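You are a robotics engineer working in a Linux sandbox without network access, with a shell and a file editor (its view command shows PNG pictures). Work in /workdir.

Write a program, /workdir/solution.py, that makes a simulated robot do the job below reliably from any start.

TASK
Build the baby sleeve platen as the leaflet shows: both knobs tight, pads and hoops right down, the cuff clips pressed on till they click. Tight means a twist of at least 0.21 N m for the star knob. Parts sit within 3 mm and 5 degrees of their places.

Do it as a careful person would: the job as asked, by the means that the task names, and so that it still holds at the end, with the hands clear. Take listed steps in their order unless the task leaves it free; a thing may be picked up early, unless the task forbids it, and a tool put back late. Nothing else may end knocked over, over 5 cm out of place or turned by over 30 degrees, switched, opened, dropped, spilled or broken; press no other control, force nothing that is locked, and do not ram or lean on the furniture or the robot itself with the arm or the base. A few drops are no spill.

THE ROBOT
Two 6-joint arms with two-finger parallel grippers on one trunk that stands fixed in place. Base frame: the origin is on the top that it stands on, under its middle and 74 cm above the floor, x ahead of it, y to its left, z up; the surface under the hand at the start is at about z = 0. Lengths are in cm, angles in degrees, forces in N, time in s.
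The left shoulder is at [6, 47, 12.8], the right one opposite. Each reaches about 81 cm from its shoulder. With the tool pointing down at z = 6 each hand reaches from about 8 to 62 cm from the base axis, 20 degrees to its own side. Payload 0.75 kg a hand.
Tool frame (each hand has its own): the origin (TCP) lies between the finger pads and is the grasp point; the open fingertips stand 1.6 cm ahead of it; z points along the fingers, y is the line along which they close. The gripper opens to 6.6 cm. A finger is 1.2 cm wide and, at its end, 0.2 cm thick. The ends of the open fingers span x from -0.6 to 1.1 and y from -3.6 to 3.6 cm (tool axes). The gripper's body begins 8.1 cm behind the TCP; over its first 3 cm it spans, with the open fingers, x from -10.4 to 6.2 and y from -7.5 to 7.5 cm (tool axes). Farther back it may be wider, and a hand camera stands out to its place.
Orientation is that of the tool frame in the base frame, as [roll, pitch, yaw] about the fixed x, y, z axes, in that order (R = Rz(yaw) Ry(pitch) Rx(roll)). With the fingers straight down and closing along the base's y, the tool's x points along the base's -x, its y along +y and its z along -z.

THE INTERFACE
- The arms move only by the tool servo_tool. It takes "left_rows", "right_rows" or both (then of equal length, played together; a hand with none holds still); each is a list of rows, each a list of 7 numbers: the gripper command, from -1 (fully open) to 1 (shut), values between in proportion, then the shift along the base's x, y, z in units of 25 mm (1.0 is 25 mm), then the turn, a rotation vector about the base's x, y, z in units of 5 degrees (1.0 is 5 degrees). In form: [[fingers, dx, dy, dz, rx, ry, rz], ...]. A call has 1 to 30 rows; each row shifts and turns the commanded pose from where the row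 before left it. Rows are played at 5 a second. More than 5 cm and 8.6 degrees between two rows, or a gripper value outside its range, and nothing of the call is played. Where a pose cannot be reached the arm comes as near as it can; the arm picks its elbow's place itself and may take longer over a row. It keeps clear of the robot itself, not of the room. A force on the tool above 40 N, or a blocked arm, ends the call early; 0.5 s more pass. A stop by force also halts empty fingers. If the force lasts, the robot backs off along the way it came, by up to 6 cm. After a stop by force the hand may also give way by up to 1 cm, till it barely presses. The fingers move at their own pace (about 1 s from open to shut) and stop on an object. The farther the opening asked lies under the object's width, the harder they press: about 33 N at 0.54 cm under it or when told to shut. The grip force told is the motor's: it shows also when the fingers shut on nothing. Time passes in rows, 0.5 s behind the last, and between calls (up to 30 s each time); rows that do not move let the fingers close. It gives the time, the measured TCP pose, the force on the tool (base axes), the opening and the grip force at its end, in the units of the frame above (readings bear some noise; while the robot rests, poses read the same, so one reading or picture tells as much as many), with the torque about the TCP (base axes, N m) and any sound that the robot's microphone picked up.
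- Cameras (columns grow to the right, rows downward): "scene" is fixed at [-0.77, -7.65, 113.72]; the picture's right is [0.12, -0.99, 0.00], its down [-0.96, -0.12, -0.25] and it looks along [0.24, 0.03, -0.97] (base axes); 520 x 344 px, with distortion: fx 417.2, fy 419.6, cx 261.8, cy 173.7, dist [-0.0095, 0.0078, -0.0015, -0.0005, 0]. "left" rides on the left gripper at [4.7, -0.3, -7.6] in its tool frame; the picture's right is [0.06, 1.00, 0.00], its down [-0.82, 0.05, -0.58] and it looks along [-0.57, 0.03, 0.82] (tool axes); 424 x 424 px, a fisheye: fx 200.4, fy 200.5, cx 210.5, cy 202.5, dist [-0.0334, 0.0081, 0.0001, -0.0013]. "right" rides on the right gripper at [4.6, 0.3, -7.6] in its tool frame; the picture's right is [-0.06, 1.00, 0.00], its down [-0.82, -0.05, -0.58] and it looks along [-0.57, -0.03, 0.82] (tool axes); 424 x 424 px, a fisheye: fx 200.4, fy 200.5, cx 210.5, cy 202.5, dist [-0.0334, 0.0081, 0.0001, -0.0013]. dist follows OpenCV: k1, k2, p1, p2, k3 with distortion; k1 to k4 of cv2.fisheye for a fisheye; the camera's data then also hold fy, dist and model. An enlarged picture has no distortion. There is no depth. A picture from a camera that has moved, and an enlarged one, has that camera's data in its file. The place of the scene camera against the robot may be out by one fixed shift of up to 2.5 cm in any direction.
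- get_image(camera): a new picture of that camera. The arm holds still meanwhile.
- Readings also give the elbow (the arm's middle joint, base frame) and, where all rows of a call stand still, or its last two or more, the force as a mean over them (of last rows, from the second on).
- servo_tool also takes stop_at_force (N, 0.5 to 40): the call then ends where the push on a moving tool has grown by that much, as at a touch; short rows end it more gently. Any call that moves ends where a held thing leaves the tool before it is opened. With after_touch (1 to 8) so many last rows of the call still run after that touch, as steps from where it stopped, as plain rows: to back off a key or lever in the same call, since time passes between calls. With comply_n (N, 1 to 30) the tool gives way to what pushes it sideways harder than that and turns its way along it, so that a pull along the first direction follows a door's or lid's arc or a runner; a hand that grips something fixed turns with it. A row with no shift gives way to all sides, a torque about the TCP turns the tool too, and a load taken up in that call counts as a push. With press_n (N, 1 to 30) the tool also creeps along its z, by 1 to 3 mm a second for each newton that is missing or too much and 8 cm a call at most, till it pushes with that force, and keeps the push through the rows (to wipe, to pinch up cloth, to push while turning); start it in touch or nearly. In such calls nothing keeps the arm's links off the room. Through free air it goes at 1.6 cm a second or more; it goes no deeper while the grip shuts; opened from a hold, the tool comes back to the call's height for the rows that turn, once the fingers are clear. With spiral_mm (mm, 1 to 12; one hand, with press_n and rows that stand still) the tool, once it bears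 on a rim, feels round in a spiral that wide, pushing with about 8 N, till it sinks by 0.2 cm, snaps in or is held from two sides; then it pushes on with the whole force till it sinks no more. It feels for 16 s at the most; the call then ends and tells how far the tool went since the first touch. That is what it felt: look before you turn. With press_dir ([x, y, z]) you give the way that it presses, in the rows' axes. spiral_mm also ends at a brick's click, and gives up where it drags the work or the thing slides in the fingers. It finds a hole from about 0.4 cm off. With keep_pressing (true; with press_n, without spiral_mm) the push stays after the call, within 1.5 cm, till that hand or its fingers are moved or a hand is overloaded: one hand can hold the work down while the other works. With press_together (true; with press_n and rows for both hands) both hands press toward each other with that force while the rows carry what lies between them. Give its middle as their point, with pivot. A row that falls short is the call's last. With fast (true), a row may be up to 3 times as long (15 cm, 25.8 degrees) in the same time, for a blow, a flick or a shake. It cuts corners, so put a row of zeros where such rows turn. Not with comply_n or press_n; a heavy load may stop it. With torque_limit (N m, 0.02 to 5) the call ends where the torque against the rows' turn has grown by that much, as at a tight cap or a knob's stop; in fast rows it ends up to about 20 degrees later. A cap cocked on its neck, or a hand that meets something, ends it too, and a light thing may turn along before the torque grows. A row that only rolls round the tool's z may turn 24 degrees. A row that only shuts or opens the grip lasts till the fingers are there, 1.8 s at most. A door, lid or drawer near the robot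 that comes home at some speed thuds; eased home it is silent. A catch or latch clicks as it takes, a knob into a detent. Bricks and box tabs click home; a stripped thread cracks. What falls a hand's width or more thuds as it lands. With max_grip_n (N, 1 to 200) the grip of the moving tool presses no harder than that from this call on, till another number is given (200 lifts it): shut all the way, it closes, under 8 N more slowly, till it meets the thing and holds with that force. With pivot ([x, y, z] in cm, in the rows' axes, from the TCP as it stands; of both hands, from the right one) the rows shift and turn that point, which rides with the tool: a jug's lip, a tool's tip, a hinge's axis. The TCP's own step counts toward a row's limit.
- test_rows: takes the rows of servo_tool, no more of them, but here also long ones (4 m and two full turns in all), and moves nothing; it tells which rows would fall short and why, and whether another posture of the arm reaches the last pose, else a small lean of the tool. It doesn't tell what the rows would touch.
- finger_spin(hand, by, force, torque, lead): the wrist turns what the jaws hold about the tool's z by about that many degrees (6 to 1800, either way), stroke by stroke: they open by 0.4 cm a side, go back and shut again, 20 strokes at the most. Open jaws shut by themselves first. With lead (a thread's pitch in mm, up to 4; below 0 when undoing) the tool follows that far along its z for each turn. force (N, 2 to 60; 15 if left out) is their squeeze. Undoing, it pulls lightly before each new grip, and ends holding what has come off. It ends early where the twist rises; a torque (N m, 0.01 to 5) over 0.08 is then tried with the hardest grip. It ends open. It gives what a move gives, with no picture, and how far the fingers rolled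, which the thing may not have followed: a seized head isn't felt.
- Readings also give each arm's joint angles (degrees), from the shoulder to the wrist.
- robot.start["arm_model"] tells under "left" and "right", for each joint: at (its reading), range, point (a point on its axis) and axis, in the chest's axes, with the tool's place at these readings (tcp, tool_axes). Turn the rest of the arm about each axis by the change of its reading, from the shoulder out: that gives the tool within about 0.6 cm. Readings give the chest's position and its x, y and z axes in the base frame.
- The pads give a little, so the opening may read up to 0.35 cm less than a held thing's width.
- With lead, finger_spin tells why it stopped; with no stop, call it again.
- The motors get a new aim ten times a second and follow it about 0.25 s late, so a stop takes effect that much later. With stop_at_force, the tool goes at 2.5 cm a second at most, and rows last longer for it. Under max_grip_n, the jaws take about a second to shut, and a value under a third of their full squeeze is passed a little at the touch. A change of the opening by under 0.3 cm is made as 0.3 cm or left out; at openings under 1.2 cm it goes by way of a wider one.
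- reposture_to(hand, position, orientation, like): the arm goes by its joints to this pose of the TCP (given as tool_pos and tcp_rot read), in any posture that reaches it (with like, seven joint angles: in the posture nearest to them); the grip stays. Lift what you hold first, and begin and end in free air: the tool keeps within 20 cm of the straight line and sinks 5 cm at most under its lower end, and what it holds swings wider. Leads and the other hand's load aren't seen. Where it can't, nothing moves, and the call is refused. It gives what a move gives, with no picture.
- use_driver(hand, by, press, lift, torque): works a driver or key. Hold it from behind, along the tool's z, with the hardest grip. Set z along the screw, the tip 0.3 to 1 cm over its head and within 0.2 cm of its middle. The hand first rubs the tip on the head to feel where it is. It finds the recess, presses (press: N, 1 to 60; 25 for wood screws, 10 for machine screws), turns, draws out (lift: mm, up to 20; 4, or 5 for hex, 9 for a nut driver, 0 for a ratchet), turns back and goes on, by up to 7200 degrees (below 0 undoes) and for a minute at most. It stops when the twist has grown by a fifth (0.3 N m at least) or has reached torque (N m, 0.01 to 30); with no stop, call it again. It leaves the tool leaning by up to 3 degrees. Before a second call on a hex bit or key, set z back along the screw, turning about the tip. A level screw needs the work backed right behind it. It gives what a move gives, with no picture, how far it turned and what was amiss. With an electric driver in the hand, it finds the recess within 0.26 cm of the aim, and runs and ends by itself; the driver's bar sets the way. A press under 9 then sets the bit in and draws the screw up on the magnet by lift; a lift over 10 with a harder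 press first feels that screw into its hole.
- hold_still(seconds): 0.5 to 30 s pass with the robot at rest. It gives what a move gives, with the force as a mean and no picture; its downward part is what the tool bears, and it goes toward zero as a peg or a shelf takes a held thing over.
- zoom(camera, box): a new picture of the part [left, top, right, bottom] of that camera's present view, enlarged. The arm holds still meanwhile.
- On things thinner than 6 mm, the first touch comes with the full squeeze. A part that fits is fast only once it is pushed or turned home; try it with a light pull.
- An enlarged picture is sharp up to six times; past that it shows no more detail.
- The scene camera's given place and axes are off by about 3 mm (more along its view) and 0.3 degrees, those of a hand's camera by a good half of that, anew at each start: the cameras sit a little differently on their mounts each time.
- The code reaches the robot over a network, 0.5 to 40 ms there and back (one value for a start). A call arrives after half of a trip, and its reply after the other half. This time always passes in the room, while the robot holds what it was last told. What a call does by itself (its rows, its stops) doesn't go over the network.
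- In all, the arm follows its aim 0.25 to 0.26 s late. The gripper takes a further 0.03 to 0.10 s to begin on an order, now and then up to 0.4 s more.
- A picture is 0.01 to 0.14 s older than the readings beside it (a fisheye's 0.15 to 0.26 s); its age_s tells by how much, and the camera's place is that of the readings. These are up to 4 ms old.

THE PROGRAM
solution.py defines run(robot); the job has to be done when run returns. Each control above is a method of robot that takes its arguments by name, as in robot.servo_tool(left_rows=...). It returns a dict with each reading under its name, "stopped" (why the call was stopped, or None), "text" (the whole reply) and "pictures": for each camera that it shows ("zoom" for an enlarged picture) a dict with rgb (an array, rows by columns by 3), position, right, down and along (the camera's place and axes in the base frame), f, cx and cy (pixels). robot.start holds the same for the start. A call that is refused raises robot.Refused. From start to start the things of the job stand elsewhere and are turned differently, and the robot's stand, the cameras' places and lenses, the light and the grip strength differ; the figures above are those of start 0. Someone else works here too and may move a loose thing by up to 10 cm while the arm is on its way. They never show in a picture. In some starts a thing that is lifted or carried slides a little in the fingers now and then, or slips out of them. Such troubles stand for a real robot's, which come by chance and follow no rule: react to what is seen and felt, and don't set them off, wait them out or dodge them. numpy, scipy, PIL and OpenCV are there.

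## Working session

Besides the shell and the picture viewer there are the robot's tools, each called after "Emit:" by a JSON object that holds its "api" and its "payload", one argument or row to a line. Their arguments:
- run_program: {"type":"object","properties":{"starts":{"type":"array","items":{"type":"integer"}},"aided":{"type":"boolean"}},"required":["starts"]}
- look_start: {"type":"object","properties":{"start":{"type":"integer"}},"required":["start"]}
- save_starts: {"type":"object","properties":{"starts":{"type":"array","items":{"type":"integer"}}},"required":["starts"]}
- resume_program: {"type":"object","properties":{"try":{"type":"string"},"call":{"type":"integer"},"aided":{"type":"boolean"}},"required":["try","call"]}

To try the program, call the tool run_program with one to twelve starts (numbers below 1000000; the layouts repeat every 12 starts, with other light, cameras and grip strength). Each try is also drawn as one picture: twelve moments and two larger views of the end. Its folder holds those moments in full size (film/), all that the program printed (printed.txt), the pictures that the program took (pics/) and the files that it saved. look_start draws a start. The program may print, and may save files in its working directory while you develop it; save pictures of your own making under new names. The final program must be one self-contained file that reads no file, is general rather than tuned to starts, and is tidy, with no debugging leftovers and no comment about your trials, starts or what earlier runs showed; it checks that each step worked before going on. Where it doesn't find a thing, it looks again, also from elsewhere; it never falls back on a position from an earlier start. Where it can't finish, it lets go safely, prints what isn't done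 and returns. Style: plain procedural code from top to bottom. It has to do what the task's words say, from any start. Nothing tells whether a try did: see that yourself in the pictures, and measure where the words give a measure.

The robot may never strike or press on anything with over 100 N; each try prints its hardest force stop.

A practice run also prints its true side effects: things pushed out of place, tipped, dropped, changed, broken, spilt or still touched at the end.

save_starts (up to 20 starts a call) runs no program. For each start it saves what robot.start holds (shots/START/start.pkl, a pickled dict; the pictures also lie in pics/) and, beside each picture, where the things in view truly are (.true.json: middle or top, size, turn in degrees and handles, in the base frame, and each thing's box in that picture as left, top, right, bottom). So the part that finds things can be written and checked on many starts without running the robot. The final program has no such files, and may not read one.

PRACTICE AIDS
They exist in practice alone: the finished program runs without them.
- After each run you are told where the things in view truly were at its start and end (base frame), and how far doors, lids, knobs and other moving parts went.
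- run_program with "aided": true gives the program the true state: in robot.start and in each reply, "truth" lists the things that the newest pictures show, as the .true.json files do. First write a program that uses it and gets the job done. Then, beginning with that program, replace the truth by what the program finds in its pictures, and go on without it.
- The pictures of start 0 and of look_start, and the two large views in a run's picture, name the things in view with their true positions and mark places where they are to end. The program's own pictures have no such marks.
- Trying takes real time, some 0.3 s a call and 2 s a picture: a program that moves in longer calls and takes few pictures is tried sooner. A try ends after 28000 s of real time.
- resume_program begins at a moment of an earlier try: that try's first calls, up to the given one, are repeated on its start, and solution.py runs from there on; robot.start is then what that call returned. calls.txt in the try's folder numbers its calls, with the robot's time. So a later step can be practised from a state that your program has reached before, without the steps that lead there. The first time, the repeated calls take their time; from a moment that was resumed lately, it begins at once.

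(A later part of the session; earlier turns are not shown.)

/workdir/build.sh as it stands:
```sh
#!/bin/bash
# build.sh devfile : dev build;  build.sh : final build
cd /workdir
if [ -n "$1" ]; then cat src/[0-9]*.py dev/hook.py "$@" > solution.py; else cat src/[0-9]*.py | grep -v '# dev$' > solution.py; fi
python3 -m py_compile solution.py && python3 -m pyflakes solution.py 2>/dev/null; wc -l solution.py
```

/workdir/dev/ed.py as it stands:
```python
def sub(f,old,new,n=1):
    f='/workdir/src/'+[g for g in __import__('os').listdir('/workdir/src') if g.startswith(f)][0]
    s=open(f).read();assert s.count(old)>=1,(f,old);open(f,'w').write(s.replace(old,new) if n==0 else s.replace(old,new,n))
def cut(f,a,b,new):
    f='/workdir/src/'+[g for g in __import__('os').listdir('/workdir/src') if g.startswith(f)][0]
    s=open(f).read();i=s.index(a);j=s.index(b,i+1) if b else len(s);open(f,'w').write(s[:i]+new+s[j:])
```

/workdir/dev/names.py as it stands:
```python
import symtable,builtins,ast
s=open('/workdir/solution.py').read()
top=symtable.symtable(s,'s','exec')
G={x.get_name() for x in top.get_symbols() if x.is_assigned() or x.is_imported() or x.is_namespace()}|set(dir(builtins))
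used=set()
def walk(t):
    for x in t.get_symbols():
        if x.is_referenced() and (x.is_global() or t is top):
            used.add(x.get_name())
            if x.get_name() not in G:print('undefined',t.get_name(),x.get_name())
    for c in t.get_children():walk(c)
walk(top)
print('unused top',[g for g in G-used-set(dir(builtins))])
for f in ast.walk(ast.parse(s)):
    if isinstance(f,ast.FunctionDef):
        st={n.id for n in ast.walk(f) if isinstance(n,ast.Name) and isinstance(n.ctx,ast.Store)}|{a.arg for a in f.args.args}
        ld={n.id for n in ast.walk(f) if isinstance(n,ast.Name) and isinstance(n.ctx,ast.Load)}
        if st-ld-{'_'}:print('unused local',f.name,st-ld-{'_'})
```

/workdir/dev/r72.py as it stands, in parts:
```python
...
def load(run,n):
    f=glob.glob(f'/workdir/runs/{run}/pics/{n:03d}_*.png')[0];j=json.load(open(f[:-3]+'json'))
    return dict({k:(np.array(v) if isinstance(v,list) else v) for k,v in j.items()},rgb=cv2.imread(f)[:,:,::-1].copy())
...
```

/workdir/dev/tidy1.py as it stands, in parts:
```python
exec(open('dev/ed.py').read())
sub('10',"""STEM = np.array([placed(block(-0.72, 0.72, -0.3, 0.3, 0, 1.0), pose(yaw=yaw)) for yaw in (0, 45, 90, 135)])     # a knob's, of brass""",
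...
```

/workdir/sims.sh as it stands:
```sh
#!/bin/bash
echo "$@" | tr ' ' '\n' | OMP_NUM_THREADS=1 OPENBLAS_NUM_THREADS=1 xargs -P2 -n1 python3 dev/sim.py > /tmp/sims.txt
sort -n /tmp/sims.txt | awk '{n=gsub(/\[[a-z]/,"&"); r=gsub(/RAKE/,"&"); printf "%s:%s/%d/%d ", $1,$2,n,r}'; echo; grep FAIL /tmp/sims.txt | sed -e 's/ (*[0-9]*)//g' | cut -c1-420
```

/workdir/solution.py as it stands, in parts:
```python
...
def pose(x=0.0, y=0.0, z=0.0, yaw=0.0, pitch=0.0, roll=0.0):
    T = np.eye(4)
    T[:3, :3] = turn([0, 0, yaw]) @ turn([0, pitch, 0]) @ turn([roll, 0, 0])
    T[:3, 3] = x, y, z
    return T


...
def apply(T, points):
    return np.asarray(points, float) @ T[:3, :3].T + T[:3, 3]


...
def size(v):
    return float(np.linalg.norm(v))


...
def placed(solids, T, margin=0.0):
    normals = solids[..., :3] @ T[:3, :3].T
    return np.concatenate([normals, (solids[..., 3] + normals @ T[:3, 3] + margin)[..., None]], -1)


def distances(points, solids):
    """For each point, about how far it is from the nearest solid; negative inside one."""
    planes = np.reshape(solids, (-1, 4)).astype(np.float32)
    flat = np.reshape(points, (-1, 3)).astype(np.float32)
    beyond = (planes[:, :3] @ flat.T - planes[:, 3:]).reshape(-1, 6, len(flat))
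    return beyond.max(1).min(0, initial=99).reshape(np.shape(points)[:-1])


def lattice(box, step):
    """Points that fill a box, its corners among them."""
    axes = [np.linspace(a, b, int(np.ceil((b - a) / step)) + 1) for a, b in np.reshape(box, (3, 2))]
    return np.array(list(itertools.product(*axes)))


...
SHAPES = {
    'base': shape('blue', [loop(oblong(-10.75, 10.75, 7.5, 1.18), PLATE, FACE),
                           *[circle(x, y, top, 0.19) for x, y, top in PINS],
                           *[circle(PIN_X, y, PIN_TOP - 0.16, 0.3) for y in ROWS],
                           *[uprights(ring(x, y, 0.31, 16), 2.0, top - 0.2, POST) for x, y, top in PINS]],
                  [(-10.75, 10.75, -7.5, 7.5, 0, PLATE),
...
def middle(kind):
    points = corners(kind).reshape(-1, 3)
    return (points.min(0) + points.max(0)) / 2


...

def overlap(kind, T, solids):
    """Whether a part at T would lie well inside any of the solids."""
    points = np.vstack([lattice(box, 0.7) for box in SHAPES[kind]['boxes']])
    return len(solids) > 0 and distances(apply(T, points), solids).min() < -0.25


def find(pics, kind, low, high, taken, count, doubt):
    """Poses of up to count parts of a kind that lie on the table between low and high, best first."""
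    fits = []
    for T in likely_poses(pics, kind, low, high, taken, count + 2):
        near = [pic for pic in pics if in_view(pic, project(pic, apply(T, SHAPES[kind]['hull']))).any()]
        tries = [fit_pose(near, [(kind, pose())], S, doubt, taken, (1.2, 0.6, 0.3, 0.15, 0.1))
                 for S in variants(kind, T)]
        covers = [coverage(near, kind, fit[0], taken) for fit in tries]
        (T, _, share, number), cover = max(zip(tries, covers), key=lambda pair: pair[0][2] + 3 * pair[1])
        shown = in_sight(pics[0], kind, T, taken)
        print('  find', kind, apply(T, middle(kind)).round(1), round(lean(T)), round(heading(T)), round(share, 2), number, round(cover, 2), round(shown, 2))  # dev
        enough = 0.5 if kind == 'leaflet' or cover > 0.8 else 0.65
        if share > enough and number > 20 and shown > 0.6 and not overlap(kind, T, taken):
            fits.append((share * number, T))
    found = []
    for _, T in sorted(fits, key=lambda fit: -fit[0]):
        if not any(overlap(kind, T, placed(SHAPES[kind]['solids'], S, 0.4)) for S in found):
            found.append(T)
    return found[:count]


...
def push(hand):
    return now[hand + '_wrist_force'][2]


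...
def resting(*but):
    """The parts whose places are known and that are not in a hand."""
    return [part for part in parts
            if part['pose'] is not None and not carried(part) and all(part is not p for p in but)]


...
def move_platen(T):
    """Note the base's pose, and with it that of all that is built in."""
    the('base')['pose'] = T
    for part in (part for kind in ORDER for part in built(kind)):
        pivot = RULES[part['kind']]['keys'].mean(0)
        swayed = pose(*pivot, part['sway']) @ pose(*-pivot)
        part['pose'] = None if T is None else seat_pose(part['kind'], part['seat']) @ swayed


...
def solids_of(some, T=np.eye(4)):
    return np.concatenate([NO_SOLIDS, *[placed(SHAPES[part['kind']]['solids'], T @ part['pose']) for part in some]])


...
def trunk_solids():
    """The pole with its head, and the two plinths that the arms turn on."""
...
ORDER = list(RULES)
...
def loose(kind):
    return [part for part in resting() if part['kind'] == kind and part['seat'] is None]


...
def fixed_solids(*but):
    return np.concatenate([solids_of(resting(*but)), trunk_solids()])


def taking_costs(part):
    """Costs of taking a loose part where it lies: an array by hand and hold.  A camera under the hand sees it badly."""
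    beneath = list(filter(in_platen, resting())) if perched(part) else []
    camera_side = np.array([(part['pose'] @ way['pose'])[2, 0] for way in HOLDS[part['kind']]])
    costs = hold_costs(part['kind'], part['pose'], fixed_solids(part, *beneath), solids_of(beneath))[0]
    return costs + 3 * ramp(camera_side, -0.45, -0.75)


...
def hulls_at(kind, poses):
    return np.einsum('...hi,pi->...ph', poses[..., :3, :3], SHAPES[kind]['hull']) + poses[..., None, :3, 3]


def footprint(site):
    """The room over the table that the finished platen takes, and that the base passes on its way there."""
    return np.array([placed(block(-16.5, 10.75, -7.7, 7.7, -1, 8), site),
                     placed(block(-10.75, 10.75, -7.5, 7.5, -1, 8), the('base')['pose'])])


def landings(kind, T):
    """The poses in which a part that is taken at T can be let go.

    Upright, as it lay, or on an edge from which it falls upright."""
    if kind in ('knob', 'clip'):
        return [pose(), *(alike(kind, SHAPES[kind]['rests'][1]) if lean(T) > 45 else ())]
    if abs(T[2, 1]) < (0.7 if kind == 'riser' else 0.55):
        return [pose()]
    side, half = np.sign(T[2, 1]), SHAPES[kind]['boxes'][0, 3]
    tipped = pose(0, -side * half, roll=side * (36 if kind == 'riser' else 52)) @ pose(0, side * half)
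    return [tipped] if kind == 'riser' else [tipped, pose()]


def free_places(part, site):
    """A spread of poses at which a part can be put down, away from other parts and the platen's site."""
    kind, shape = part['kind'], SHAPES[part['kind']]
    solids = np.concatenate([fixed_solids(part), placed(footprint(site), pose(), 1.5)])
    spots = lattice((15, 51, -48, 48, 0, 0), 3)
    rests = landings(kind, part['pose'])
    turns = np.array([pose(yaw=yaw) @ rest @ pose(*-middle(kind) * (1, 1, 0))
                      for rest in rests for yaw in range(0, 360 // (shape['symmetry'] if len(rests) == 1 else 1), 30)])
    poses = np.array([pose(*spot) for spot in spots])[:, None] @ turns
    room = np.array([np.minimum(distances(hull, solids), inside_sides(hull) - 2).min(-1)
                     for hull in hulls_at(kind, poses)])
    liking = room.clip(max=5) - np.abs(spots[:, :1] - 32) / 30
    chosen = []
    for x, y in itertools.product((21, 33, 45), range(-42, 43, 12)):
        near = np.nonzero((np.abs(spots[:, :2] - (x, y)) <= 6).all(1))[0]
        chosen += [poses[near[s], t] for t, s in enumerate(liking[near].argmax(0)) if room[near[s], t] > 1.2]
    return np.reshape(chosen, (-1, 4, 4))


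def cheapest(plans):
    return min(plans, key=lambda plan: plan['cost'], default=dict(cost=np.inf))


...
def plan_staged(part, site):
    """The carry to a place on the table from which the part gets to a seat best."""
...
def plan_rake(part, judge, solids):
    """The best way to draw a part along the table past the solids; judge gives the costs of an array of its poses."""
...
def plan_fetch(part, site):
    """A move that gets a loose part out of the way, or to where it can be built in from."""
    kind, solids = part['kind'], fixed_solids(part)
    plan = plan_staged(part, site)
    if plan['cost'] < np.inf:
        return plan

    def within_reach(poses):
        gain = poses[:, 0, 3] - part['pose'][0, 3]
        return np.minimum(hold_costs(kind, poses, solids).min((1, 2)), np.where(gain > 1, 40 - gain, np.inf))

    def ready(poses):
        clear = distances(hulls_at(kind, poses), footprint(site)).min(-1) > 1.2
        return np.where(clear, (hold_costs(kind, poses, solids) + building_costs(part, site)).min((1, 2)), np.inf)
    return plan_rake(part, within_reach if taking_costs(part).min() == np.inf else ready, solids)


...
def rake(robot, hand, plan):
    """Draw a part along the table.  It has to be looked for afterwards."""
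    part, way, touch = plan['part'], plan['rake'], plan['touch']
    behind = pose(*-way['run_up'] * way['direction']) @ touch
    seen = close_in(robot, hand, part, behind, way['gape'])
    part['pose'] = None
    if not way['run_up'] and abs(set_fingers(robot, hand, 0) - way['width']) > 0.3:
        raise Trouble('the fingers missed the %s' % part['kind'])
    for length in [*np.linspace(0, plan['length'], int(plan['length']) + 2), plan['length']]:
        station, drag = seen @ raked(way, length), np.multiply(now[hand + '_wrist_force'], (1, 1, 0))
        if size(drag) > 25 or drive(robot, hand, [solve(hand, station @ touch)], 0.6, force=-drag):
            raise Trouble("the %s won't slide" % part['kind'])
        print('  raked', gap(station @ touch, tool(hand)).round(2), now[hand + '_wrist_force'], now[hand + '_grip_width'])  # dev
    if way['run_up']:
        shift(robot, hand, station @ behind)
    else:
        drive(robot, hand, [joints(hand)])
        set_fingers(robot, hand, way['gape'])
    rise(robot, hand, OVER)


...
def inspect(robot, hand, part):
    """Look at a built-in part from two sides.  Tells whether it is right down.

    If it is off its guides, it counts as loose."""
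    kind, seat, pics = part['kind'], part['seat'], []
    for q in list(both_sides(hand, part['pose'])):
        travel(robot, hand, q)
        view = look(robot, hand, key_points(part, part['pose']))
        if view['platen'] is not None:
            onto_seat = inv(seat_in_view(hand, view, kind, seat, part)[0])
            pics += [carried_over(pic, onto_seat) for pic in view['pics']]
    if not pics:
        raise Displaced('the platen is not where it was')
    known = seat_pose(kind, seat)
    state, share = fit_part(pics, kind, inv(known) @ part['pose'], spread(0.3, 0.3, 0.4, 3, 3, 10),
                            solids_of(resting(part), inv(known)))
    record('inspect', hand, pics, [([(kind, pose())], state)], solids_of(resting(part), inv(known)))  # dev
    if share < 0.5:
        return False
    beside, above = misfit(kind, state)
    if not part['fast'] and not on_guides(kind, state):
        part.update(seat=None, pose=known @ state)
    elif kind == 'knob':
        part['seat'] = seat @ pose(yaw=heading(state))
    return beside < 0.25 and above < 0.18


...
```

```bash
cd /workdir; sed -n 336,666p runs/059_start72/out.txt | grep -n "find\|PLAN\|astray\|travel\|raked" | cut -c1-170 | head -90
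```

```text
1:PLAN riser right rake None [  6.3 -24.9   0. ] 11.9 t 330.8
2:  travel right [ 72. -11. 141.  38.  86.  41.] ways 1 room 3.3 2.4
30:  raked [-0.24  0.01  0.    0.33  0.27  0.21] [-3.6, 0.0, 8.0] 6.54
31:  raked [-0.25 -0.06  0.06 -0.12  0.77 -0.44] [-6.3, -0.6, 15.7] 6.57
32:  raked [-0.19 -0.16  0.09 -0.12  0.34 -0.42] [-6.7, -2.1, 18.7] 6.54
33:  raked [-0.08 -0.12  0.08 -0.23  0.38 -0.49] [-5.3, -4.4, 18.3] 6.54
34:  raked [-0.03  0.03  0.06  0.04  0.16 -1.17] [-5.8, -5.3, 19.8] 6.54
35:  raked [ 0.05  0.1   0.08  0.03  0.26 -0.99] [-4.0, -5.8, 20.5] 6.54
36:  raked [ 0.01  0.11  0.06  0.29 -0.07 -1.22] [-4.7, -4.8, 17.3] 6.54
37:  raked [ 0.03  0.05  0.07 -0.05  0.29 -0.66] [-3.6, -5.5, 16.9] 6.54
38:  raked [ 0.05  0.05  0.07  0.4   0.03 -0.7 ] [-1.7, 0.6, 14.2] 6.54
40:  travel left [-30.  -5.  75.   0. 110.   0.] ways 1 room 9.1 2.5
41:  travel right [  0. -20. 100.   0. 100.   0.] ways 1 room 4.1 2.5
42:  find riser [  6.9 -24.7   1.4] 1 -42 0.92 219 0.57 0.58
43:  find riser [ 10.9 -28.5   1.4] 1 -42 0.73 221 0.39 0.79
44:  find riser [  3.4 -21.6   1.5] 1 138 0.55 165 0.47 0.58
46:  travel left [ 15. -20. 100.   0. 100.   0.] ways 1 room 1.8 1.5
47:  travel right [  0. -20. 100.   0. 100.   0.] ways 1 room 11.7 2.5
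48:  find riser [  6.9 -24.7   1.4] 1 -42 0.94 225 0.57 0.58
49:  find riser [ 10.9 -28.5   1.4] 1 -42 0.72 218 0.39 0.79
50:  find riser [14.  24.5  1.5] 0 -78 0.38 40 0.77 0.56
52:  travel left [-60. -20. 100.   0. 100.   0.] ways 1 room 2.6 1.4
53:  travel right [  0. -20. 100.   0. 100.   0.] ways 1 room 11.7 2.5
54:  find riser [  6.9 -24.7   1.4] 1 -42 0.92 221 0.57 0.58
55:  find riser [ 11.  -28.5   1.4] 1 -42 0.73 222 0.39 0.79
56:  find riser [  3.8 -21.9   1.5] 1 138 0.58 173 0.49 0.56
58:  travel left [-53.  36.  41. -20.  98.  77.] ways 1 room 5.1 2.5
65:  find riser [  6.5 -24.7   1.4] 0 -42 0.89 161 0.48 0.98
66:  find riser [ 10.  -27.6   1.6] 0 -51 0.31 54 0.29 0.93
67:  find riser [  2.9 -21.3   1.5] 0 138 0.53 101 0.49 1.0
68:  travel left [  0. -20. 100.   0. 100.   0.] ways 1 room 8.5 2.5
69:  travel right [  62.   30.   48.    2.  103. -114.] ways 1 room 11.9 2.5
76:  find riser [ 12.5 -17.4   1.5] 0 -157 0.0 0 0.03 0.16
77:  find riser [13.3 11.9  1.5] 0 -30 0.0 0 0.0 0.04
78:  find riser [18.4 16.6  1.5] 0 104 0.0 0 0.0 0.0
79:  travel right [  0. -20. 100.   0. 100.   0.] ways 1 room 11.6 2.5
80:  travel left [-52.  30.  48.   1. 100. 127.] ways 1 room 8.9 2.5
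87:  find riser [ 27.5 -11.5   1.5] 0 -103 0.0 0 0.03 0.06
88:  find riser [22.2 -6.9  1.5] 0 -149 0.0 0 0.06 0.04
89:  find riser [26.5 27.1  1.5] 0 -76 0.0 0 0.58 0.02
90:  travel left [  0. -20. 100.   0. 100.   0.] ways 1 room 8.5 2.5
91:  travel right [  50.   32.   44.    2.  104. -125.] ways 1 room 12.1 2.5
98:  find riser [22.4  6.7  1.5] 0 147 0.0 0 0.41 0.04
99:  find riser [ 20.9 -22.3   1.5] 0 -154 0.0 0 0.0 0.09
100:  find riser [28.  11.1  1.5] 0 101 0.0 0 0.36 0.09
101:  travel right [  0. -20. 100.   0. 100.   0.] ways 1 room 11.6 2.5
102:  travel left [-56. -11. 104.   1.  85. 123.] ways 1 room 8.0 2.5
109:  find riser [8.1 7.2 1.5] 0 25 0.07 1 0.03 0.16
110:  find riser [ 7.3 36.8  1.5] 0 155 0.0 0 0.0 0.01
111:  find riser [13.6  2.7  1.5] 0 -105 0.0 0 0.0 0.2
112:  travel left [  0. -20. 100.   0. 100.   0.] ways 1 room 8.1 2.5
113:  travel right [  54.  -10.  103.    2.   88. -122.] ways 1 room 11.4 2.5
120:  find riser [  6.5 -24.7   1.3] 0 -42 0.98 160 0.53 0.94
121:  find riser [  9.6 -27.5   1.3] 0 -42 0.73 94 0.58 0.83
122:  find riser [  2.5 -21.1   1.4] 0 138 0.51 98 0.26 1.0
123:  travel right [  0. -20. 100.   0. 100.   0.] ways 1 room 11.4 2.5
124:  travel left [-17.   9.  80.   1.  89. 162.] ways 1 room 8.9 2.5
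131:  find riser [45.1 60.6  1.6] 0 180 0.4 70 0.21 0.96
132:  find riser [14.6 41.1  1.5] 0 8 0.22 20 0.24 0.57
133:  find riser [50.2 60.6  1.5] 0 0 0.43 54 0.26 0.74
134:  travel left [  0. -20. 100.   0. 100.   0.] ways 1 room 8.5 2.5
135:  travel right [  16.   10.   78.    2.   92. -159.] ways 1 room 11.6 2.5
142:  find riser [ 29.8 -19.7   1.5] 0 147 0.0 0 0.0 0.09
143:  find riser [ 29.1 -48.9   1.5] 0 -158 0.09 1 0.01 0.09
144:  find riser [ 34.4 -14.8   1.5] 0 103 0.0 0 0.0 0.0
145:  travel right [  0. -20. 100.   0. 100.   0.] ways 1 room 11.6 2.5
146:  travel left [-70.  26.  56.   1.  97. 109.] ways 1 room 8.9 2.5
153:  find riser [  8.1 -13.2   1.5] 0 -152 0.0 0 0.0 0.05
154:  find riser [12.1 21.6  1.5] 0 -74 0.0 0 0.0 0.01
155:  find riser [ 7.2 16.4  1.5] 0 153 0.0 0 0.0 0.06
156:  travel left [  0. -20. 100.   0. 100.   0.] ways 1 room 8.5 2.5
157:  travel right [  68.   26.   54.    2.  100. -108.] ways 1 room 12.2 2.5
164:  find riser [  7.2 -16.2   1.5] 0 -153 0.0 0 0.0 0.21
165:  find riser [ 8.4 12.4  1.5] 0 -29 0.0 0 0.0 0.09
166:  find riser [12.8 17.5  1.5] 0 104 0.0 0 0.0 0.0
167:  travel right [  0. -20. 100.   0. 100.   0.] ways 1 room 11.5 2.5
168:  travel left [-11. -50. 133.   4.  77. 168.] ways 1 room 6.4 2.5
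175:  find riser [14.9 30.   1.5] 0 27 0.0 0 0.0 0.07
176:  find riser [20.2 25.4  1.5] 0 -102 0.0 0 0.0 0.04
177:  find riser [ 2.3 38.6  1.5] 0 180 0.78 29 0.0 0.11
178:  travel left [  0. -20. 100.   0. 100.   0.] ways 1 room 6.3 2.5
179:  travel right [  10.  -50.  132.   -2.   78. -165.] ways 1 room 6.6 2.5
186:  find riser [ 21.1 -25.5   1.5] 0 104 0.0 0 0.0 0.05
187:  find riser [ 15.1 -58.    1.5] 0 -153 0.0 0 0.0 0.12
188:  find riser [ 15.4 -30.5   1.5] 0 -28 0.0 0 0.0 0.07
191:PLAN riser left 7 True [0.2 4.5 1. ] 3.6 t 535.4
192:  travel right [  0. -20. 100.   0. 100.   0.] ways 1 room 6.5 2.5
193:  travel left [-47.  -3. 118.   1.  63.  39.] ways 1 room 6.0 2.5
229:  travel left [ -63.   38.   53.    0.   87. -147.] ways 1 room 3.7 2.5
275:  travel left [ -74.   28.   79.    1.   70. -158.] ways 1 room 1.9 1.6
```

```bash
cd /workdir; for r in 059_start72 050_start60 050_start66 050_start67; do echo $r; awk '/^PLAN base/{f=1;next} /^PLAN/{f=0} f&&/raked|closed in|steered|REMARK/' runs/$r/out.txt | cut -c1-150; done; grep -c BEARS runs/059*/out.txt; grep -B3 -A3 BEARS runs/059*/out.txt | cut -c1-190 | head -60
```

```text
059_start72
    steered [-0.03 -0.   -0.06] [-0.   0.1  0. ] 
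    steered [0.04 0.04 0.  ] [ 0.  -0.1  0.2] 
  closed in [ 0.24 -0.06  0.08 -0.19  0.29  0.84]
  raked [ 0.21 -0.12 -0.07 -0.29  0.36 -0.32] [3.6, -1.0, 2.0] 0.57
  raked [-0.73 -0.15 -0.07 -0.41  0.43  0.91] [0.7, -7.5, 4.1] 0.57
  raked [-1.66 -0.1  -0.09 -0.66  0.96  1.57] [-5.0, -15.6, 5.6] 0.57
  raked [-1.73  1.01 -0.09  0.84  0.78  0.26] [-10.7, -9.1, -2.4] 0.57
  raked [-0.36  0.76 -0.09  1.11 -0.06 -1.23] [-9.3, 1.3, -5.8] 0.57
  raked [-0.35  0.32 -0.09  0.31  0.14 -0.19] [-11.3, 4.2, -0.2] 0.57
  raked [-0.59  0.08 -0.12 -0.11  0.21  0.44] [-14.2, 1.2, 2.4] 0.57
  raked [-0.35  0.11 -0.14  0.21  0.32 -0.29] [-17.2, -1.4, 6.0] 0.57
  raked [ 1.47 -0.16 -0.13  0.32 -0.73 -2.35] [-14.3, 0.5, -0.8] 0.58
  raked [ 1.61 -0.21 -0.13  0.32 -0.73 -2.65] [-8.7, 6.8, -3.3] 0.57
050_start60
    steered [ 0.1  -0.01  0.21] [ 0.1 -0.2  0.2]
    steered [-0.    0.08  0.  ] [-0.   0.1  0. ]
  closed in [ 0.27 -0.11  0.11 -0.42  0.36  0.7 ]
  raked [ 0.2  -0.16  0.03 -0.26  0.15  0.02] [1.5, -1.9, 2.1] 0.56
  raked [-0.74 -0.19  0.02 -0.4   0.36  1.21] [-2.2, -10.3, 5.0] 0.56
  raked [-1.41  0.24  0.03 -0.21  0.84  1.14] [-8.2, -13.6, 2.8] 0.56
  raked [-1.01  1.17  0.01  1.05  0.09 -0.1 ] [-8.6, -1.5, -6.1] 0.56
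  raked [-1.12  0.7   0.01  0.56  0.29  0.56] [-10.7, 6.4, -3.7] 0.56
  raked [-1.11  0.28 -0.02  0.07  0.52  1.21] [-16.2, 6.0, 3.2] 0.56
  raked [ 0.19 -0.23 -0.1  -0.35  0.09 -0.23] [-17.8, 0.1, 8.5] 0.59
  raked [ 1.24 -0.22 -0.12 -0.17 -0.19 -1.7 ] [-15.3, 1.5, -0.2] 0.59
  raked [ 0.66 -0.15 -0.14 -0.24 -0.27 -1.1 ] [-13.3, 2.0, 1.7] 0.59
  raked [ 0.71 -0.16 -0.14 -0.3  -0.34 -1.2 ] [-12.5, 2.9, -1.7] 0.59
050_start66
    steered [-0.12 -0.02 -0.16] [-0.4  0.1 -0. ]
    steered [-0.05 -0.02 -0.05] [ 0.  -0.1  0.2]
  closed in [-0.06  0.05  0.    0.26 -0.33  0.41]
  raked [-0.04  0.01  0.    0.14 -0.25  0.41] [-2.0, -2.6, 1.7] 0.59
  raked [-0.52  0.78 -0.    0.29  0.08  0.44] [-3.7, 3.4, -0.8] 0.59
  raked [-0.77  0.82 -0.    1.21  0.05  0.98] [-4.4, 12.5, -1.0] 0.59
  raked [-0.47 -0.11  0.   -0.17  0.36  0.52] [-8.1, 11.9, 0.8] 0.59
  raked [-0.04 -0.4   0.02 -0.85  0.17  0.24] [-5.8, 12.3, -1.8] 0.59
  raked [-0.17 -0.28  0.   -0.56  0.23  0.08] [-8.1, 14.0, -0.8] 0.59
  raked [ 0.23 -0.59 -0.01 -0.69  0.33  0.02] [-7.5, 10.3, -0.2] 0.59
  raked [-0.03 -0.14 -0.01 -0.24  0.12  0.46] [-10.2, 8.6, 1.7] 0.59
  raked [ 0.34 -0.19  0.02 -0.19 -0.16 -0.21] [-8.6, 9.7, 1.5] 0.59
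  raked [ 0.4  -0.26  0.   -0.2  -0.15 -0.28] [-7.0, 10.5, 0.5] 0.59
  raked [ 0.15 -0.09  0.01 -0.2  -0.13 -0.04] [-6.1, 12.7, -0.6] 0.59
  raked [ 0.09 -0.29  0.01 -0.26  0.18 -0.11] [-6.4, 13.4, -0.6] 0.59
  raked [ 0.17 -0.56  0.02 -0.7   0.31 -0.28] [-6.6, 11.7, -0.5] 0.59
  raked [ 0.17 -0.57  0.02 -0.7   0.31 -0.08] [-9.2, 5.9, 4.1] 0.59
050_start67
    steered [ 0.03 -0.1   0.01] [-0.3  0.5  0.2]
    steered [ 0.08  0.01 -0.04] [-0.2 -0.3  0.2]
  closed in [ 0.11 -0.07  0.   -0.18  0.04  0.53]
  raked [ 0.07 -0.02  0.02 -0.04  0.02  0.43] [2.2, -2.7, -0.8] 0.57
  raked [-0.72 -0.49  0.02 -0.48  0.37 -0.57] [2.4, -10.9, -0.2] 0.57
  raked [-1.45 -0.46 -0.02 -0.15  0.88 -1.07] [-2.5, -13.6, 0.8] 0.57
  raked [-1.42 -0.09  0.01  0.77  1.01 -1.27] [-10.6, -7.7, 2.8] 0.57
  raked [-0.15  0.22 -0.04  0.89  0.3  -0.26] [-11.6, -4.0, 0.0] 0.57
  raked [ 0.78  0.4  -0.01  0.18 -0.43  0.64] [-6.9, -5.7, -1.3] 0.57
  raked [ 0.19  0.13 -0.01 -0.07 -0.17  0.25] [-8.5, -4.3, 0.5] 0.57
  raked [-0.62 -0.26 -0.02  0.19  0.46 -0.64] [-15.0, -1.8, 0.7] 0.57
  raked [ 0.45 -0.04 -0.03 -0.22 -0.25  0.36] [-11.6, -4.3, -0.5] 0.57
  raked [ 0.94  0.12 -0.01 -0.4  -0.56  0.46] [-6.0, -9.3, -0.4] 0.57
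runs/059_start68/out.txt:0
runs/059_start72/out.txt:1
runs/059_start72/out.txt-  measure riser [ 0.01 -0.03 -0.07 -0.19 -0.08  0.02] 0.91 123 [0.91]
runs/059_start72/out.txt-    [rec 70 t=344 cpu=98]
runs/059_start72/out.txt-  holes [ 0.25 -0.08]
runs/059_start72/out.txt:    steered [-0.14  0.05  0.08] [-0.5  0.1 -0.4] BEARS
runs/059_start72/out.txt-  orient platen [0. 0. 0. 0. 0. 0.] 0.0 0 sd [0.7 0.7 0.7 2.  2.  2. ] []
runs/059_start72/out.txt-    [rec 71 t=348 cpu=99]
runs/059_start72/out.txt-  orient loose [-0.07  0.25 -0.14  0.53  0.48 -0.07] 0.71 65 sd [0.09 0.05 0.19 1.12 1.74 0.2 ] []
```

```bash
cd /workdir; for f in runs/0[45][0-9]_*/out.txt; do awk -v f=$f '/twists/{t=1} t&&/measure knob/{m=$0} t&&/  state/{print f, m, $0; t=0}' $f; done | sed -e 's/runs.//; s/.out.txt//; s/measure knob//' | tr -s ' ' | cut -c1-210 | tail -45
```

```text
045_start27 [ 0.07 0.02 -0.02 0.78 0.24 37.02] 0.86 285 [0.86, 0.85, 0.36, 0.86, 0.86, 0.86] state [[0.07, 0.02, -0.02]] [ 0.5 0.7 -35. ]
045_start27 [ 0. -0.03 -0.03 -0.43 0.11 33.66] 0.92 296 [0.92, 0.92, 0.29, 0.92, 0.92, 0.92] state [[0.0, -0.03, -0.03]] [-0.4 0.1 33.7]
045_start32 [ 0.04 0.03 -0.01 -0.29 -0.42 35.6 ] 0.79 281 [0.78, 0.78, 0.35, 0.78, 0.79, 0.78] state [[0.04, 0.03, -0.01]] [-0.3 -0.4 35.6]
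045_start32 [-0.08 0.01 0.14 1.85 2.05 52.62] 0.75 249 [0.75, 0.74, 0.73, 0.5, 0.56, 0.75] state [[-0.08, 0.01, 0.14]] [ 0.3 2.7 -19.4]
045_start33 [ -0.04 -0.08 0.11 -0.62 -1.13 -18.11] 0.73 192 [0.72, 0.73, 0.72, 0.43, 0.38, 0.71] state [[-0.04, -0.08, 0.11]] [ -0.6 -1.1 -18.1]
045_start33 [ 0.01 0.05 0.05 -0.31 0.64 -16.12] 0.77 226 [0.77, 0.77, 0.77, 0.74, 0.37, 0.77] state [[0.01, 0.05, 0.05]] [ -0.3 0.6 -16.2]
045_start34 [ -0.08 0.1 0.05 0.12 0.16 -33.63] 0.76 259 [0.76, 0.76, 0.33, 0.75, 0.75, 0.75] state [[-0.08, 0.1, 0.05]] [ 0.1 0.2 -33.6]
045_start34 [ -0.08 0.02 0.02 -1.1 1.82 -32.75] 0.76 277 [0.75, 0.76, 0.35, 0.72, 0.74, 0.74] state [[-0.08, 0.02, 0.02]] [ -1.1 1.8 -32.7]
045_start47 [-0.05 -0.01 0.04 0.94 -0.05 38.18] 0.81 254 [0.8, 0.8, 0.34, 0.81, 0.79, 0.8] state [[-0.05, -0.01, 0.04]] [ 0.8 0.5 -33.8]
045_start47 [ -0.03 -0.06 -0.01 0.67 0.17 -38.56] 0.83 259 [0.83, 0.83, 0.35, 0.83, 0.83, 0.82] state [[-0.03, -0.06, -0.01]] [ 0.6 -0.3 33.5]
047_start36 [ 0.07 0. 0.03 -0.03 0.01 34.37] 0.89 295 [0.88, 0.89, 0.31, 0.89, 0.89, 0.89] state [[0.07, 0.0, 0.03]] [-0. 0. 34.3]
047_start37 [-0.05 -0.06 0.17 0.16 -0.42 52.74] 0.8 246 [0.79, 0.79, 0.78, 0.43, 0.8, 0.79] state [[-0.05, -0.06, 0.17]] [ 0.4 -0.2 -19.3]
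047_start37 [ 0.01 -0.03 0.02 -0.14 -0.38 -16.88] 0.86 236 [0.86, 0.86, 0.86, 0.85, 0.4, 0.86] state [[0.01, -0.03, 0.02]] [ -0.1 -0.4 -16.9]
047_start39 [ 0. -0. 0. -0.09 -0.12 -0.07] 0.84 144 [0.84, 0.84, 0.84, 0.83, 0.83, 0.22] state [[0.04, 0.06, 0.57]] [ 0.5 -0.2 0. ]
047_start39 [ 0. 0. 0.04 -0.14 -1.18 -15.69] 0.76 258 [0.76, 0.76, 0.76, 0.76, 0.37, 0.76] state [[0.0, 0.0, 0.04]] [ -0.1 -1.2 -15.7]
047_start44 [-0.12 0.01 0.08 -0.03 0.06 40.07] 0.73 252 [0.73, 0.73, 0.39, 0.73, 0.73, 0.73] state [[-0.12, 0.01, 0.08]] [ -0.1 0. -32. ]
047_start44 [ 0.05 0.06 0.09 0.91 -1.48 35.28] 0.86 303 [0.84, 0.85, 0.38, 0.85, 0.85, 0.86] state [[0.05, 0.06, 0.09]] [ 0.9 -1.5 35.3]
047_start46 [-0.07 -0. -0.03 -0.46 -0.01 20.71] 0.86 297 [0.86, 0.33, 0.86, 0.86, 0.86, 0.86] state [[-0.07, -0.0, -0.03]] [-0.5 -0. 20.8]
047_start46 [ 0.03 0.01 -0.02 -0.02 0.1 21.23] 0.85 262 [0.85, 0.33, 0.83, 0.84, 0.84, 0.85] state [[0.03, 0.01, -0.02]] [-0. 0.1 21.2]
047_start59 [-0.02 0.09 0.03 0.03 0.29 36.69] 0.83 251 [0.82, 0.83, 0.27, 0.83, 0.83, 0.83] state [[-0.02, 0.09, 0.03]] [ -0.1 0.3 -35.3]
047_start59 [-0.06 0.05 0.22 0.96 -0.8 36.03] 0.84 280 [0.83, 0.82, 0.31, 0.84, 0.84, 0.84] state [[-0.06, 0.05, 0.22]] [ 1.3 -0.1 -36. ]
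047_start59 [ 0.02 -0.01 0.1 0.23 -1.35 -0.33] 0.79 242 [0.78, 0.77, 0.76, 0.75, 0.79, 0.31] state [[0.02, -0.01, 0.1]] [ 0.2 -1.4 -0.4]
048_start48 [ -0.04 -0.02 0.25 2.36 0.75 -31.11] 0.77 265 [0.77, 0.77, 0.43, 0.59, 0.77, 0.77] state [[-0.04, -0.02, 0.25]] [ 2.4 0.8 -31.1]
048_start48 [ 0.03 -0.05 -0. 0.7 -1.38 -4.58] 0.86 273 [0.86, 0.86, 0.86, 0.86, 0.85, 0.39] state [[0.03, -0.05, -0.0]] [ 0.7 -1.4 -4.7]
048_start48 [ -0.05 -0.06 0.16 -0.37 -0.38 -35.88] 0.9 307 [0.9, 0.9, 0.35, 0.9, 0.9, 0.9] state [[-0.05, -0.06, 0.16]] [ -0.4 -0.4 -35.9]
048_start49 [ -0.12 -0.01 -0.05 -1.3 3.72 -36.47] 0.78 232 [0.78, 0.77, 0.37, 0.69, 0.7, 0.69] state [[-0.12, -0.01, -0.05]] [ 1.1 3.8 35.5]
048_start49 [-0.04 -0.03 0.01 0.32 -0.7 34.99] 0.87 306 [0.84, 0.85, 0.32, 0.87, 0.86, 0.86] state [[-0.04, -0.03, 0.01]] [ 0.3 -0.7 35. ]
048_start50 [-0.03 -0.01 -0.06 -0.22 2.41 33.64] 0.71 235 [0.7, 0.69, 0.32, 0.71, 0.69, 0.69] state [[-0.03, -0.01, -0.06]] [-0.2 2.4 33.6]
048_start50 [ 0. 0. -0.07 0.32 -0.53 37.68] 0.82 271 [0.8, 0.8, 0.33, 0.82, 0.8, 0.8] state [[0.0, 0.0, -0.07]] [ 0.6 -0.2 -34.3]
048_start51 [ 0.05 -0.1 0.18 -2.04 0.42 33.9 ] 0.7 246 [0.69, 0.69, 0.33, 0.7, 0.69, 0.7] state [[0.05, -0.1, 0.18]] [-2. 0.4 33.9]
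048_start51 [ 0.05 0.07 -0.01 -0.04 0.21 17.99] 0.76 262 [0.55, 0.47, 0.76, 0.76, 0.76, 0.76] state [[0.05, 0.07, -0.01]] [-0. 0.2 18.1]
048_start53 [-0. 0.01 -0.01 0.44 1.04 51.99] 0.9 285 [0.89, 0.89, 0.9, 0.74, 0.9, 0.89] state [[-0.0, 0.01, -0.01]] [ -0.3 1.1 -20.3]
048_start53 [-0.01 -0.09 -0.08 0.46 1.89 54.54] 0.8 284 [0.79, 0.79, 0.79, 0.49, 0.47, 0.8] state [[-0.01, -0.09, -0.08]] [ -0.7 1.7 -17.8]
050_start60 [ 0.01 0.05 -0.05 -0.13 0.51 -33.5 ] 0.74 264 [0.73, 0.74, 0.37, 0.74, 0.73, 0.73] state [[0.01, 0.05, -0.05]] [ -0.1 0.5 -33.5]
050_start60 [-0.07 -0.07 0.08 0.23 -0.86 37.4 ] 0.86 250 [0.86, 0.85, 0.34, 0.85, 0.86, 0.86] state [[-0.07, -0.07, 0.08]] [ 0.7 -0.6 -34.6]
050_start64 [-0.02 0.07 0.03 -0.54 -0.66 35.51] 0.82 280 [0.8, 0.8, 0.31, 0.82, 0.81, 0.81] state [[-0.02, 0.07, 0.03]] [-0.5 -0.7 35.5]
050_start64 [-0.02 -0.07 -0.06 -0.55 0.32 37.2 ] 0.87 298 [0.86, 0.86, 0.37, 0.87, 0.86, 0.86] state [[-0.02, -0.07, -0.06]] [ -0.6 -0.1 -34.8]
050_start66 [ -0.01 -0. -0. 0.09 0.61 -30.14] 0.85 286 [0.84, 0.85, 0.83, 0.82, 0.84, 0.84] state [[-0.01, -0.0, -0.0]] [ 0.1 0.6 -30.1]
050_start66 [-0.03 0.05 -0.09 0.65 0.39 30.16] 0.83 295 [0.83, 0.82, 0.76, 0.83, 0.83, 0.83] state [[-0.03, 0.05, -0.09]] [ 0.6 0.4 30.1]
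050_start67 [ 0. 0.01 0.05 0.42 0.03 -29.86] 0.91 332 [0.91, 0.91, 0.74, 0.82, 0.91, 0.91] state [[0.0, 0.01, 0.05]] [ 0.4 0. -29.9]
050_start67 [ 0.04 -0.01 -0.01 1.03 -2.28 -34.44] 0.82 282 [0.77, 0.82, 0.41, 0.79, 0.79, 0.77] state [[0.04, -0.01, -0.01]] [ 1. -2.3 -34.4]
059_start68 [ -0.1 -0.06 0.09 2.22 0.99 -22.57] 0.7 256 [0.7, 0.7, 0.69, 0.4, 0.68, 0.69] state [[-0.1, -0.06, 0.09]] [ 2.2 1. -22.6]
059_start68 [ 0.03 0.04 -0.03 -0.06 -0.9 54.94] 0.8 267 [0.8, 0.8, 0.8, 0.69, 0.54, 0.8] state [[0.03, 0.04, -0.03]] [ 0.5 -0.7 -17.1]
059_start72 [ -0.06 0.11 0.07 1.4 -0.58 -14.45] 0.76 268 [0.76, 0.76, 0.76, 0.74, 0.36, 0.76] state [[-0.06, 0.11, 0.07]] [ 1.4 -0.6 -14.5]
059_start72 [ 0.04 -0.01 -0.04 0.23 -0.34 -19.82] 0.89 306 [0.89, 0.89, 0.89, 0.32, 0.84, 0.89] state [[0.04, -0.01, -0.04]] [ 0.2 -0.3 -19.9]
```

```bash
cd /workdir; cat runs/058_start68/printed.txt; python3 - <<'EOF'
import json,glob,re,numpy as np
T={int(l.split()[0]):float(l.split()[1]) for l in open('/workdir/runs/058_start68/calls.txt')}
for f in sorted(glob.glob('/workdir/runs/058_start68/pics/*_[lr]*.json'),key=lambda f:int(f.split('/')[-1].split('_')[0])):
    n=int(f.split('/')[-1].split('_')[0]);j=json.load(open(f))
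    if 640<n<1500: print(n,f.split('_')[-1][0],np.round(j['position']).astype(int).tolist(),end='; ')
EOF
```

```text
Trying again: the hand can't get to the bed
Trying again: stopped in row 7 (right hand): the held thing left the tool; the commanded pose is now the measured one
Not done: 1 of the knobs, not built in or not seen to be home
650 l [21, -5, 14]; 658 l [21, -5, 13]; 672 l [21, 0, 19]; 678 l [17, -5, 19]; 685 r [32, -43, 18]; 691 r [32, -43, 12]; 699 r [32, -43, 10]; 704 r [32, -43, 18]; 708 r [28, -8, 19]; 713 r [31, -9, 18]; 735 r [30, -8, 16]; 745 r [35, -3, 16]; 759 r [35, -4, 15]; 772 r [35, -4, 15]; 783 r [35, -4, 15]; 795 r [35, -4, 15]; 807 r [35, -4, 15]; 820 r [35, -4, 15]; 832 r [34, -6, 16]; 868 r [34, -2, 16]; 901 r [36, 2, 21]; 905 r [33, -8, 21]; 912 l [56, 31, 16]; 918 l [56, 31, 12]; 925 l [56, 31, 10]; 930 l [56, 31, 18]; 934 l [21, -10, 21]; 940 l [21, -10, 17]; 956 l [21, -10, 16]; 966 l [18, -9, 14]; 982 l [17, -9, 14]; 997 l [18, -9, 14]; 1012 l [18, -9, 14]; 1026 l [18, -9, 14]; 1042 l [18, -9, 14]; 1055 l [18, -9, 14]; 1067 l [17, -7, 15]; 1102 l [19, -9, 15]; 1128 l [21, -6, 20]; 1132 l [23, -9, 20]; 1138 r [21, -9, 23]; 1143 r [19, -8, 18]; 1149 r [19, -8, 15]; 1159 r [25, -3, 15]; 1197 r [25, -4, 16]; 1233 r [27, 1, 21]; 1237 r [28, -9, 21]; 1243 r [17, -3, 23]; 1247 r [17, -3, 17]; 1254 r [17, -3, 15]; 1263 r [26, -3, 16]; 1298 r [25, -5, 16]; 1317 r [28, 1, 21]; 1321 r [27, -8, 21]; 1328 l [28, 52, 17]; 1333 l [28, 52, 11]; 1341 l [28, 52, 10]; 1346 l [28, 52, 17]; 1353 l [30, 4, 17]; 1360 l [29, 7, 16]; 1381 l [29, 7, 14]; 1395 l [35, 8, 19]; 1401 l [25, 7, 19]; 1408 l [37, -4, 17]; 1413 l [38, -4, 11]; 1418 l [38, -4, 10]; 1423 l [38, -4, 17]; 1429 l [26, 7, 20]; 1437 l [20, 9, 17]; 1455 l [20, 9, 15]; 1469 l [16, 9, 21]; 1475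 l [25, 10, 20]; 1482 l [38, 28, 17]; 1488 l [38, 28, 12]; 1492 l [38, 28, 9]; 1497 l [38, 28, 17]; 
```

```bash
cd /workdir; cat > dev/ed13.py <<'EOF'
exec(open('dev/ed.py').read())
sub('70',"    return beside < 0.25 and above < 0.18","    return beside < 0.25 and above < (0.3 if kind == 'knob' else 0.18)")
sub('70','''    """Draw a part along the table.  It has to be looked for afterwards."""''','''    """Draw a part along the table.  It has to be looked for afterwards, and so has whatever it may push."""''')
sub('70',"""    part['pose'] = None
    if not way['run_up'] and""","""    for pushed in [part, *neighbours(part, placed(SHAPES[part['kind']]['solids'], plan['target']), 0.5)]:
        pushed['pose'] = None
    if not way['run_up'] and""")
sub('70',"if size(drag) > 25 or","if size(drag) > 30 or")
sub('20','''def overlap(kind, T, solids):
    """Whether a part at T would lie well inside any of the solids."""
    points = np.vstack([lattice(box, 0.7) for box in SHAPES[kind]['boxes']])
    return len(solids) > 0 and distances(apply(T, points), solids).min() < -0.25
''','''def overlap(kind, T, solids, allowed=0.0):
    """Whether more than the allowed share of a part at T would lie well inside the solids."""
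    points = np.vstack([lattice(box, 0.7) for box in SHAPES[kind]['boxes']])
    return len(solids) > 0 and np.mean(distances(apply(T, points), solids) < -0.25) > allowed
''')
sub('20',"""        enough = 0.5 if kind == 'leaflet' or cover > 0.8 else 0.65
        if share > enough and number > 20 and shown > 0.6 and not overlap(kind, T, taken):""",
"""        enough = 0.5 if kind == 'leaflet' or cover > 0.8 else 0.65
        allowed = 0.05 if share > 0.85 and number > 100 else 0.0        # it may have pushed the other thing aside
        if share > enough and number > 20 and shown > 0.6 and not overlap(kind, T, taken, allowed):""")
sub('60',"""def landings(kind, T):""",'''def neighbours(part, solids, reach):
    """The other loose parts that come within so many cm of the solids."""
    return [near for kind in ORDER for near in loose(kind)
            if near is not part and distances(hulls_at(kind, near['pose']), solids).min() < reach]


def lane(part):
    """The room that a part takes; if it lies close to the robot, with the way along which it can be drawn out."""
    lengths = range(0, 13 if apply(part['pose'], middle(part['kind']))[0] < 13 else 1, 3)
    return np.concatenate([solids_of([part], pose(length)) for length in lengths])


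def landings(kind, T):''')
sub('60',"""    solids = np.concatenate([fixed_solids(part), placed(footprint(site), pose(), 1.5)])
    spots""","""    solids = np.concatenate([*map(lane, resting(part)), trunk_solids(), placed(footprint(site), pose(), 1.5)])
    spots""")
sub('60','''    """A move that gets a loose part out of the way, or to where it can be built in from."""''',
'''    """A move that gets a loose part out of the way, or to where it can be built in from, or that makes room for it."""''')
sub('60',"""    return plan_rake(part, within_reach if taking_costs(part).min() == np.inf else ready, solids)
""","""    plan = plan_rake(part, within_reach if taking_costs(part).min() == np.inf else ready, solids)
    if plan['cost'] < np.inf:
        return plan
    return cheapest(plan_staged(near, site) for near in neighbours(part, lane(part), 4) if near['moves'] < 3)
""")
EOF
python3 dev/ed13.py; ./build.sh; python3 dev/names.py; grep -n '.\{121,\}' solution.py; (time ./sims.sh 108 96 ) 2>&1 | tail; cat /tmp/sims.txt
```

```text
2614 solution.py
unused top ['BED_X', 'run', 'POCKET_X']
  File "/workdir/dev/sim.py", line 23, in simulate
    r=R();r.start=pickle.load(open(f'/workdir/shots/{start}/start.pkl','rb'));set_up(r);setbacks.clear()
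                              ~~~~^^^^^^^^^^^^^^^^^^^^^^^^^^^^^^^^^^^^^^^^^^
FileNotFoundError: [Errno 2] No such file or directory: '/workdir/shots/96/start.pkl'
108:FAIL/39/1 
108 FAIL 149s [pad r 51,-45] RAKE base l 7.5@0 [  7.2   0.7 -10.4](10) [bed r 30,-45] [bed r 30,-45] [bed r 30,-45] [bed r 30,-45] [bed r 30,-45] [bed r 30,-45] [bed r 30,-45] [bed r 30,-45] [bed r 30,-45] [bed r 30,-45] [bed r 30,-45] [bed r 30,-45] [bed r 30,-45] [bed r 30,-45] [bed r 30,-45] [bed r 30,-45] [bed r 30,-45] [bed r 30,-45] [bed r 30,-45] [bed r 30,-45] [bed r 30,-45] [bed r 30,-45] [bed r 30,-45] [bed

real	2m29.600s
user	2m28.425s
sys	0m1.681s
108 FAIL 149s [pad r 51,-45 (15)] RAKE base l 7.5@0 [  7.2   0.7 -10.4](10) [bed r 30,-45 (14)] [bed r 30,-45 (13)] [bed r 30,-45 (13)] [bed r 30,-45 (13)] [bed r 30,-45 (13)] [bed r 30,-45 (13)] [bed r 30,-45 (13)] [bed r 30,-45 (13)] [bed r 30,-45 (13)] [bed r 30,-45 (13)] [bed r 30,-45 (13)] [bed r 30,-45 (13)] [bed r 30,-45 (13)] [bed r 30,-45 (13)] [bed r 30,-45 (13)] [bed r 30,-45 (13)] [bed r 30,-45 (13)] [bed r 30,-45 (13)] [bed r 30,-45 (13)] [bed r 30,-45 (13)] [bed r 30,-45 (13)] [bed r 30,-45 (13)] [bed r 30,-45 (13)] [bed r 30,-45 (13)] [bed r 30,-45 (13)] [bed r 30,-45 (13)] [bed r 30,-45 (13)] [bed r 30,-45 (13)] [bed r 30,-45 (13)] [bed r 30,-45 (13)] [bed r 30,-45 (13)] [bed r 30,-45 (13)] [bed r 30,-45 (13)] [bed r 30,-45 (13)] [bed r 30,-45 (13)] [bed r 30,-45 (13)] [bed r 30,-45 (13)] [bed r 30,-45 (13)]
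```

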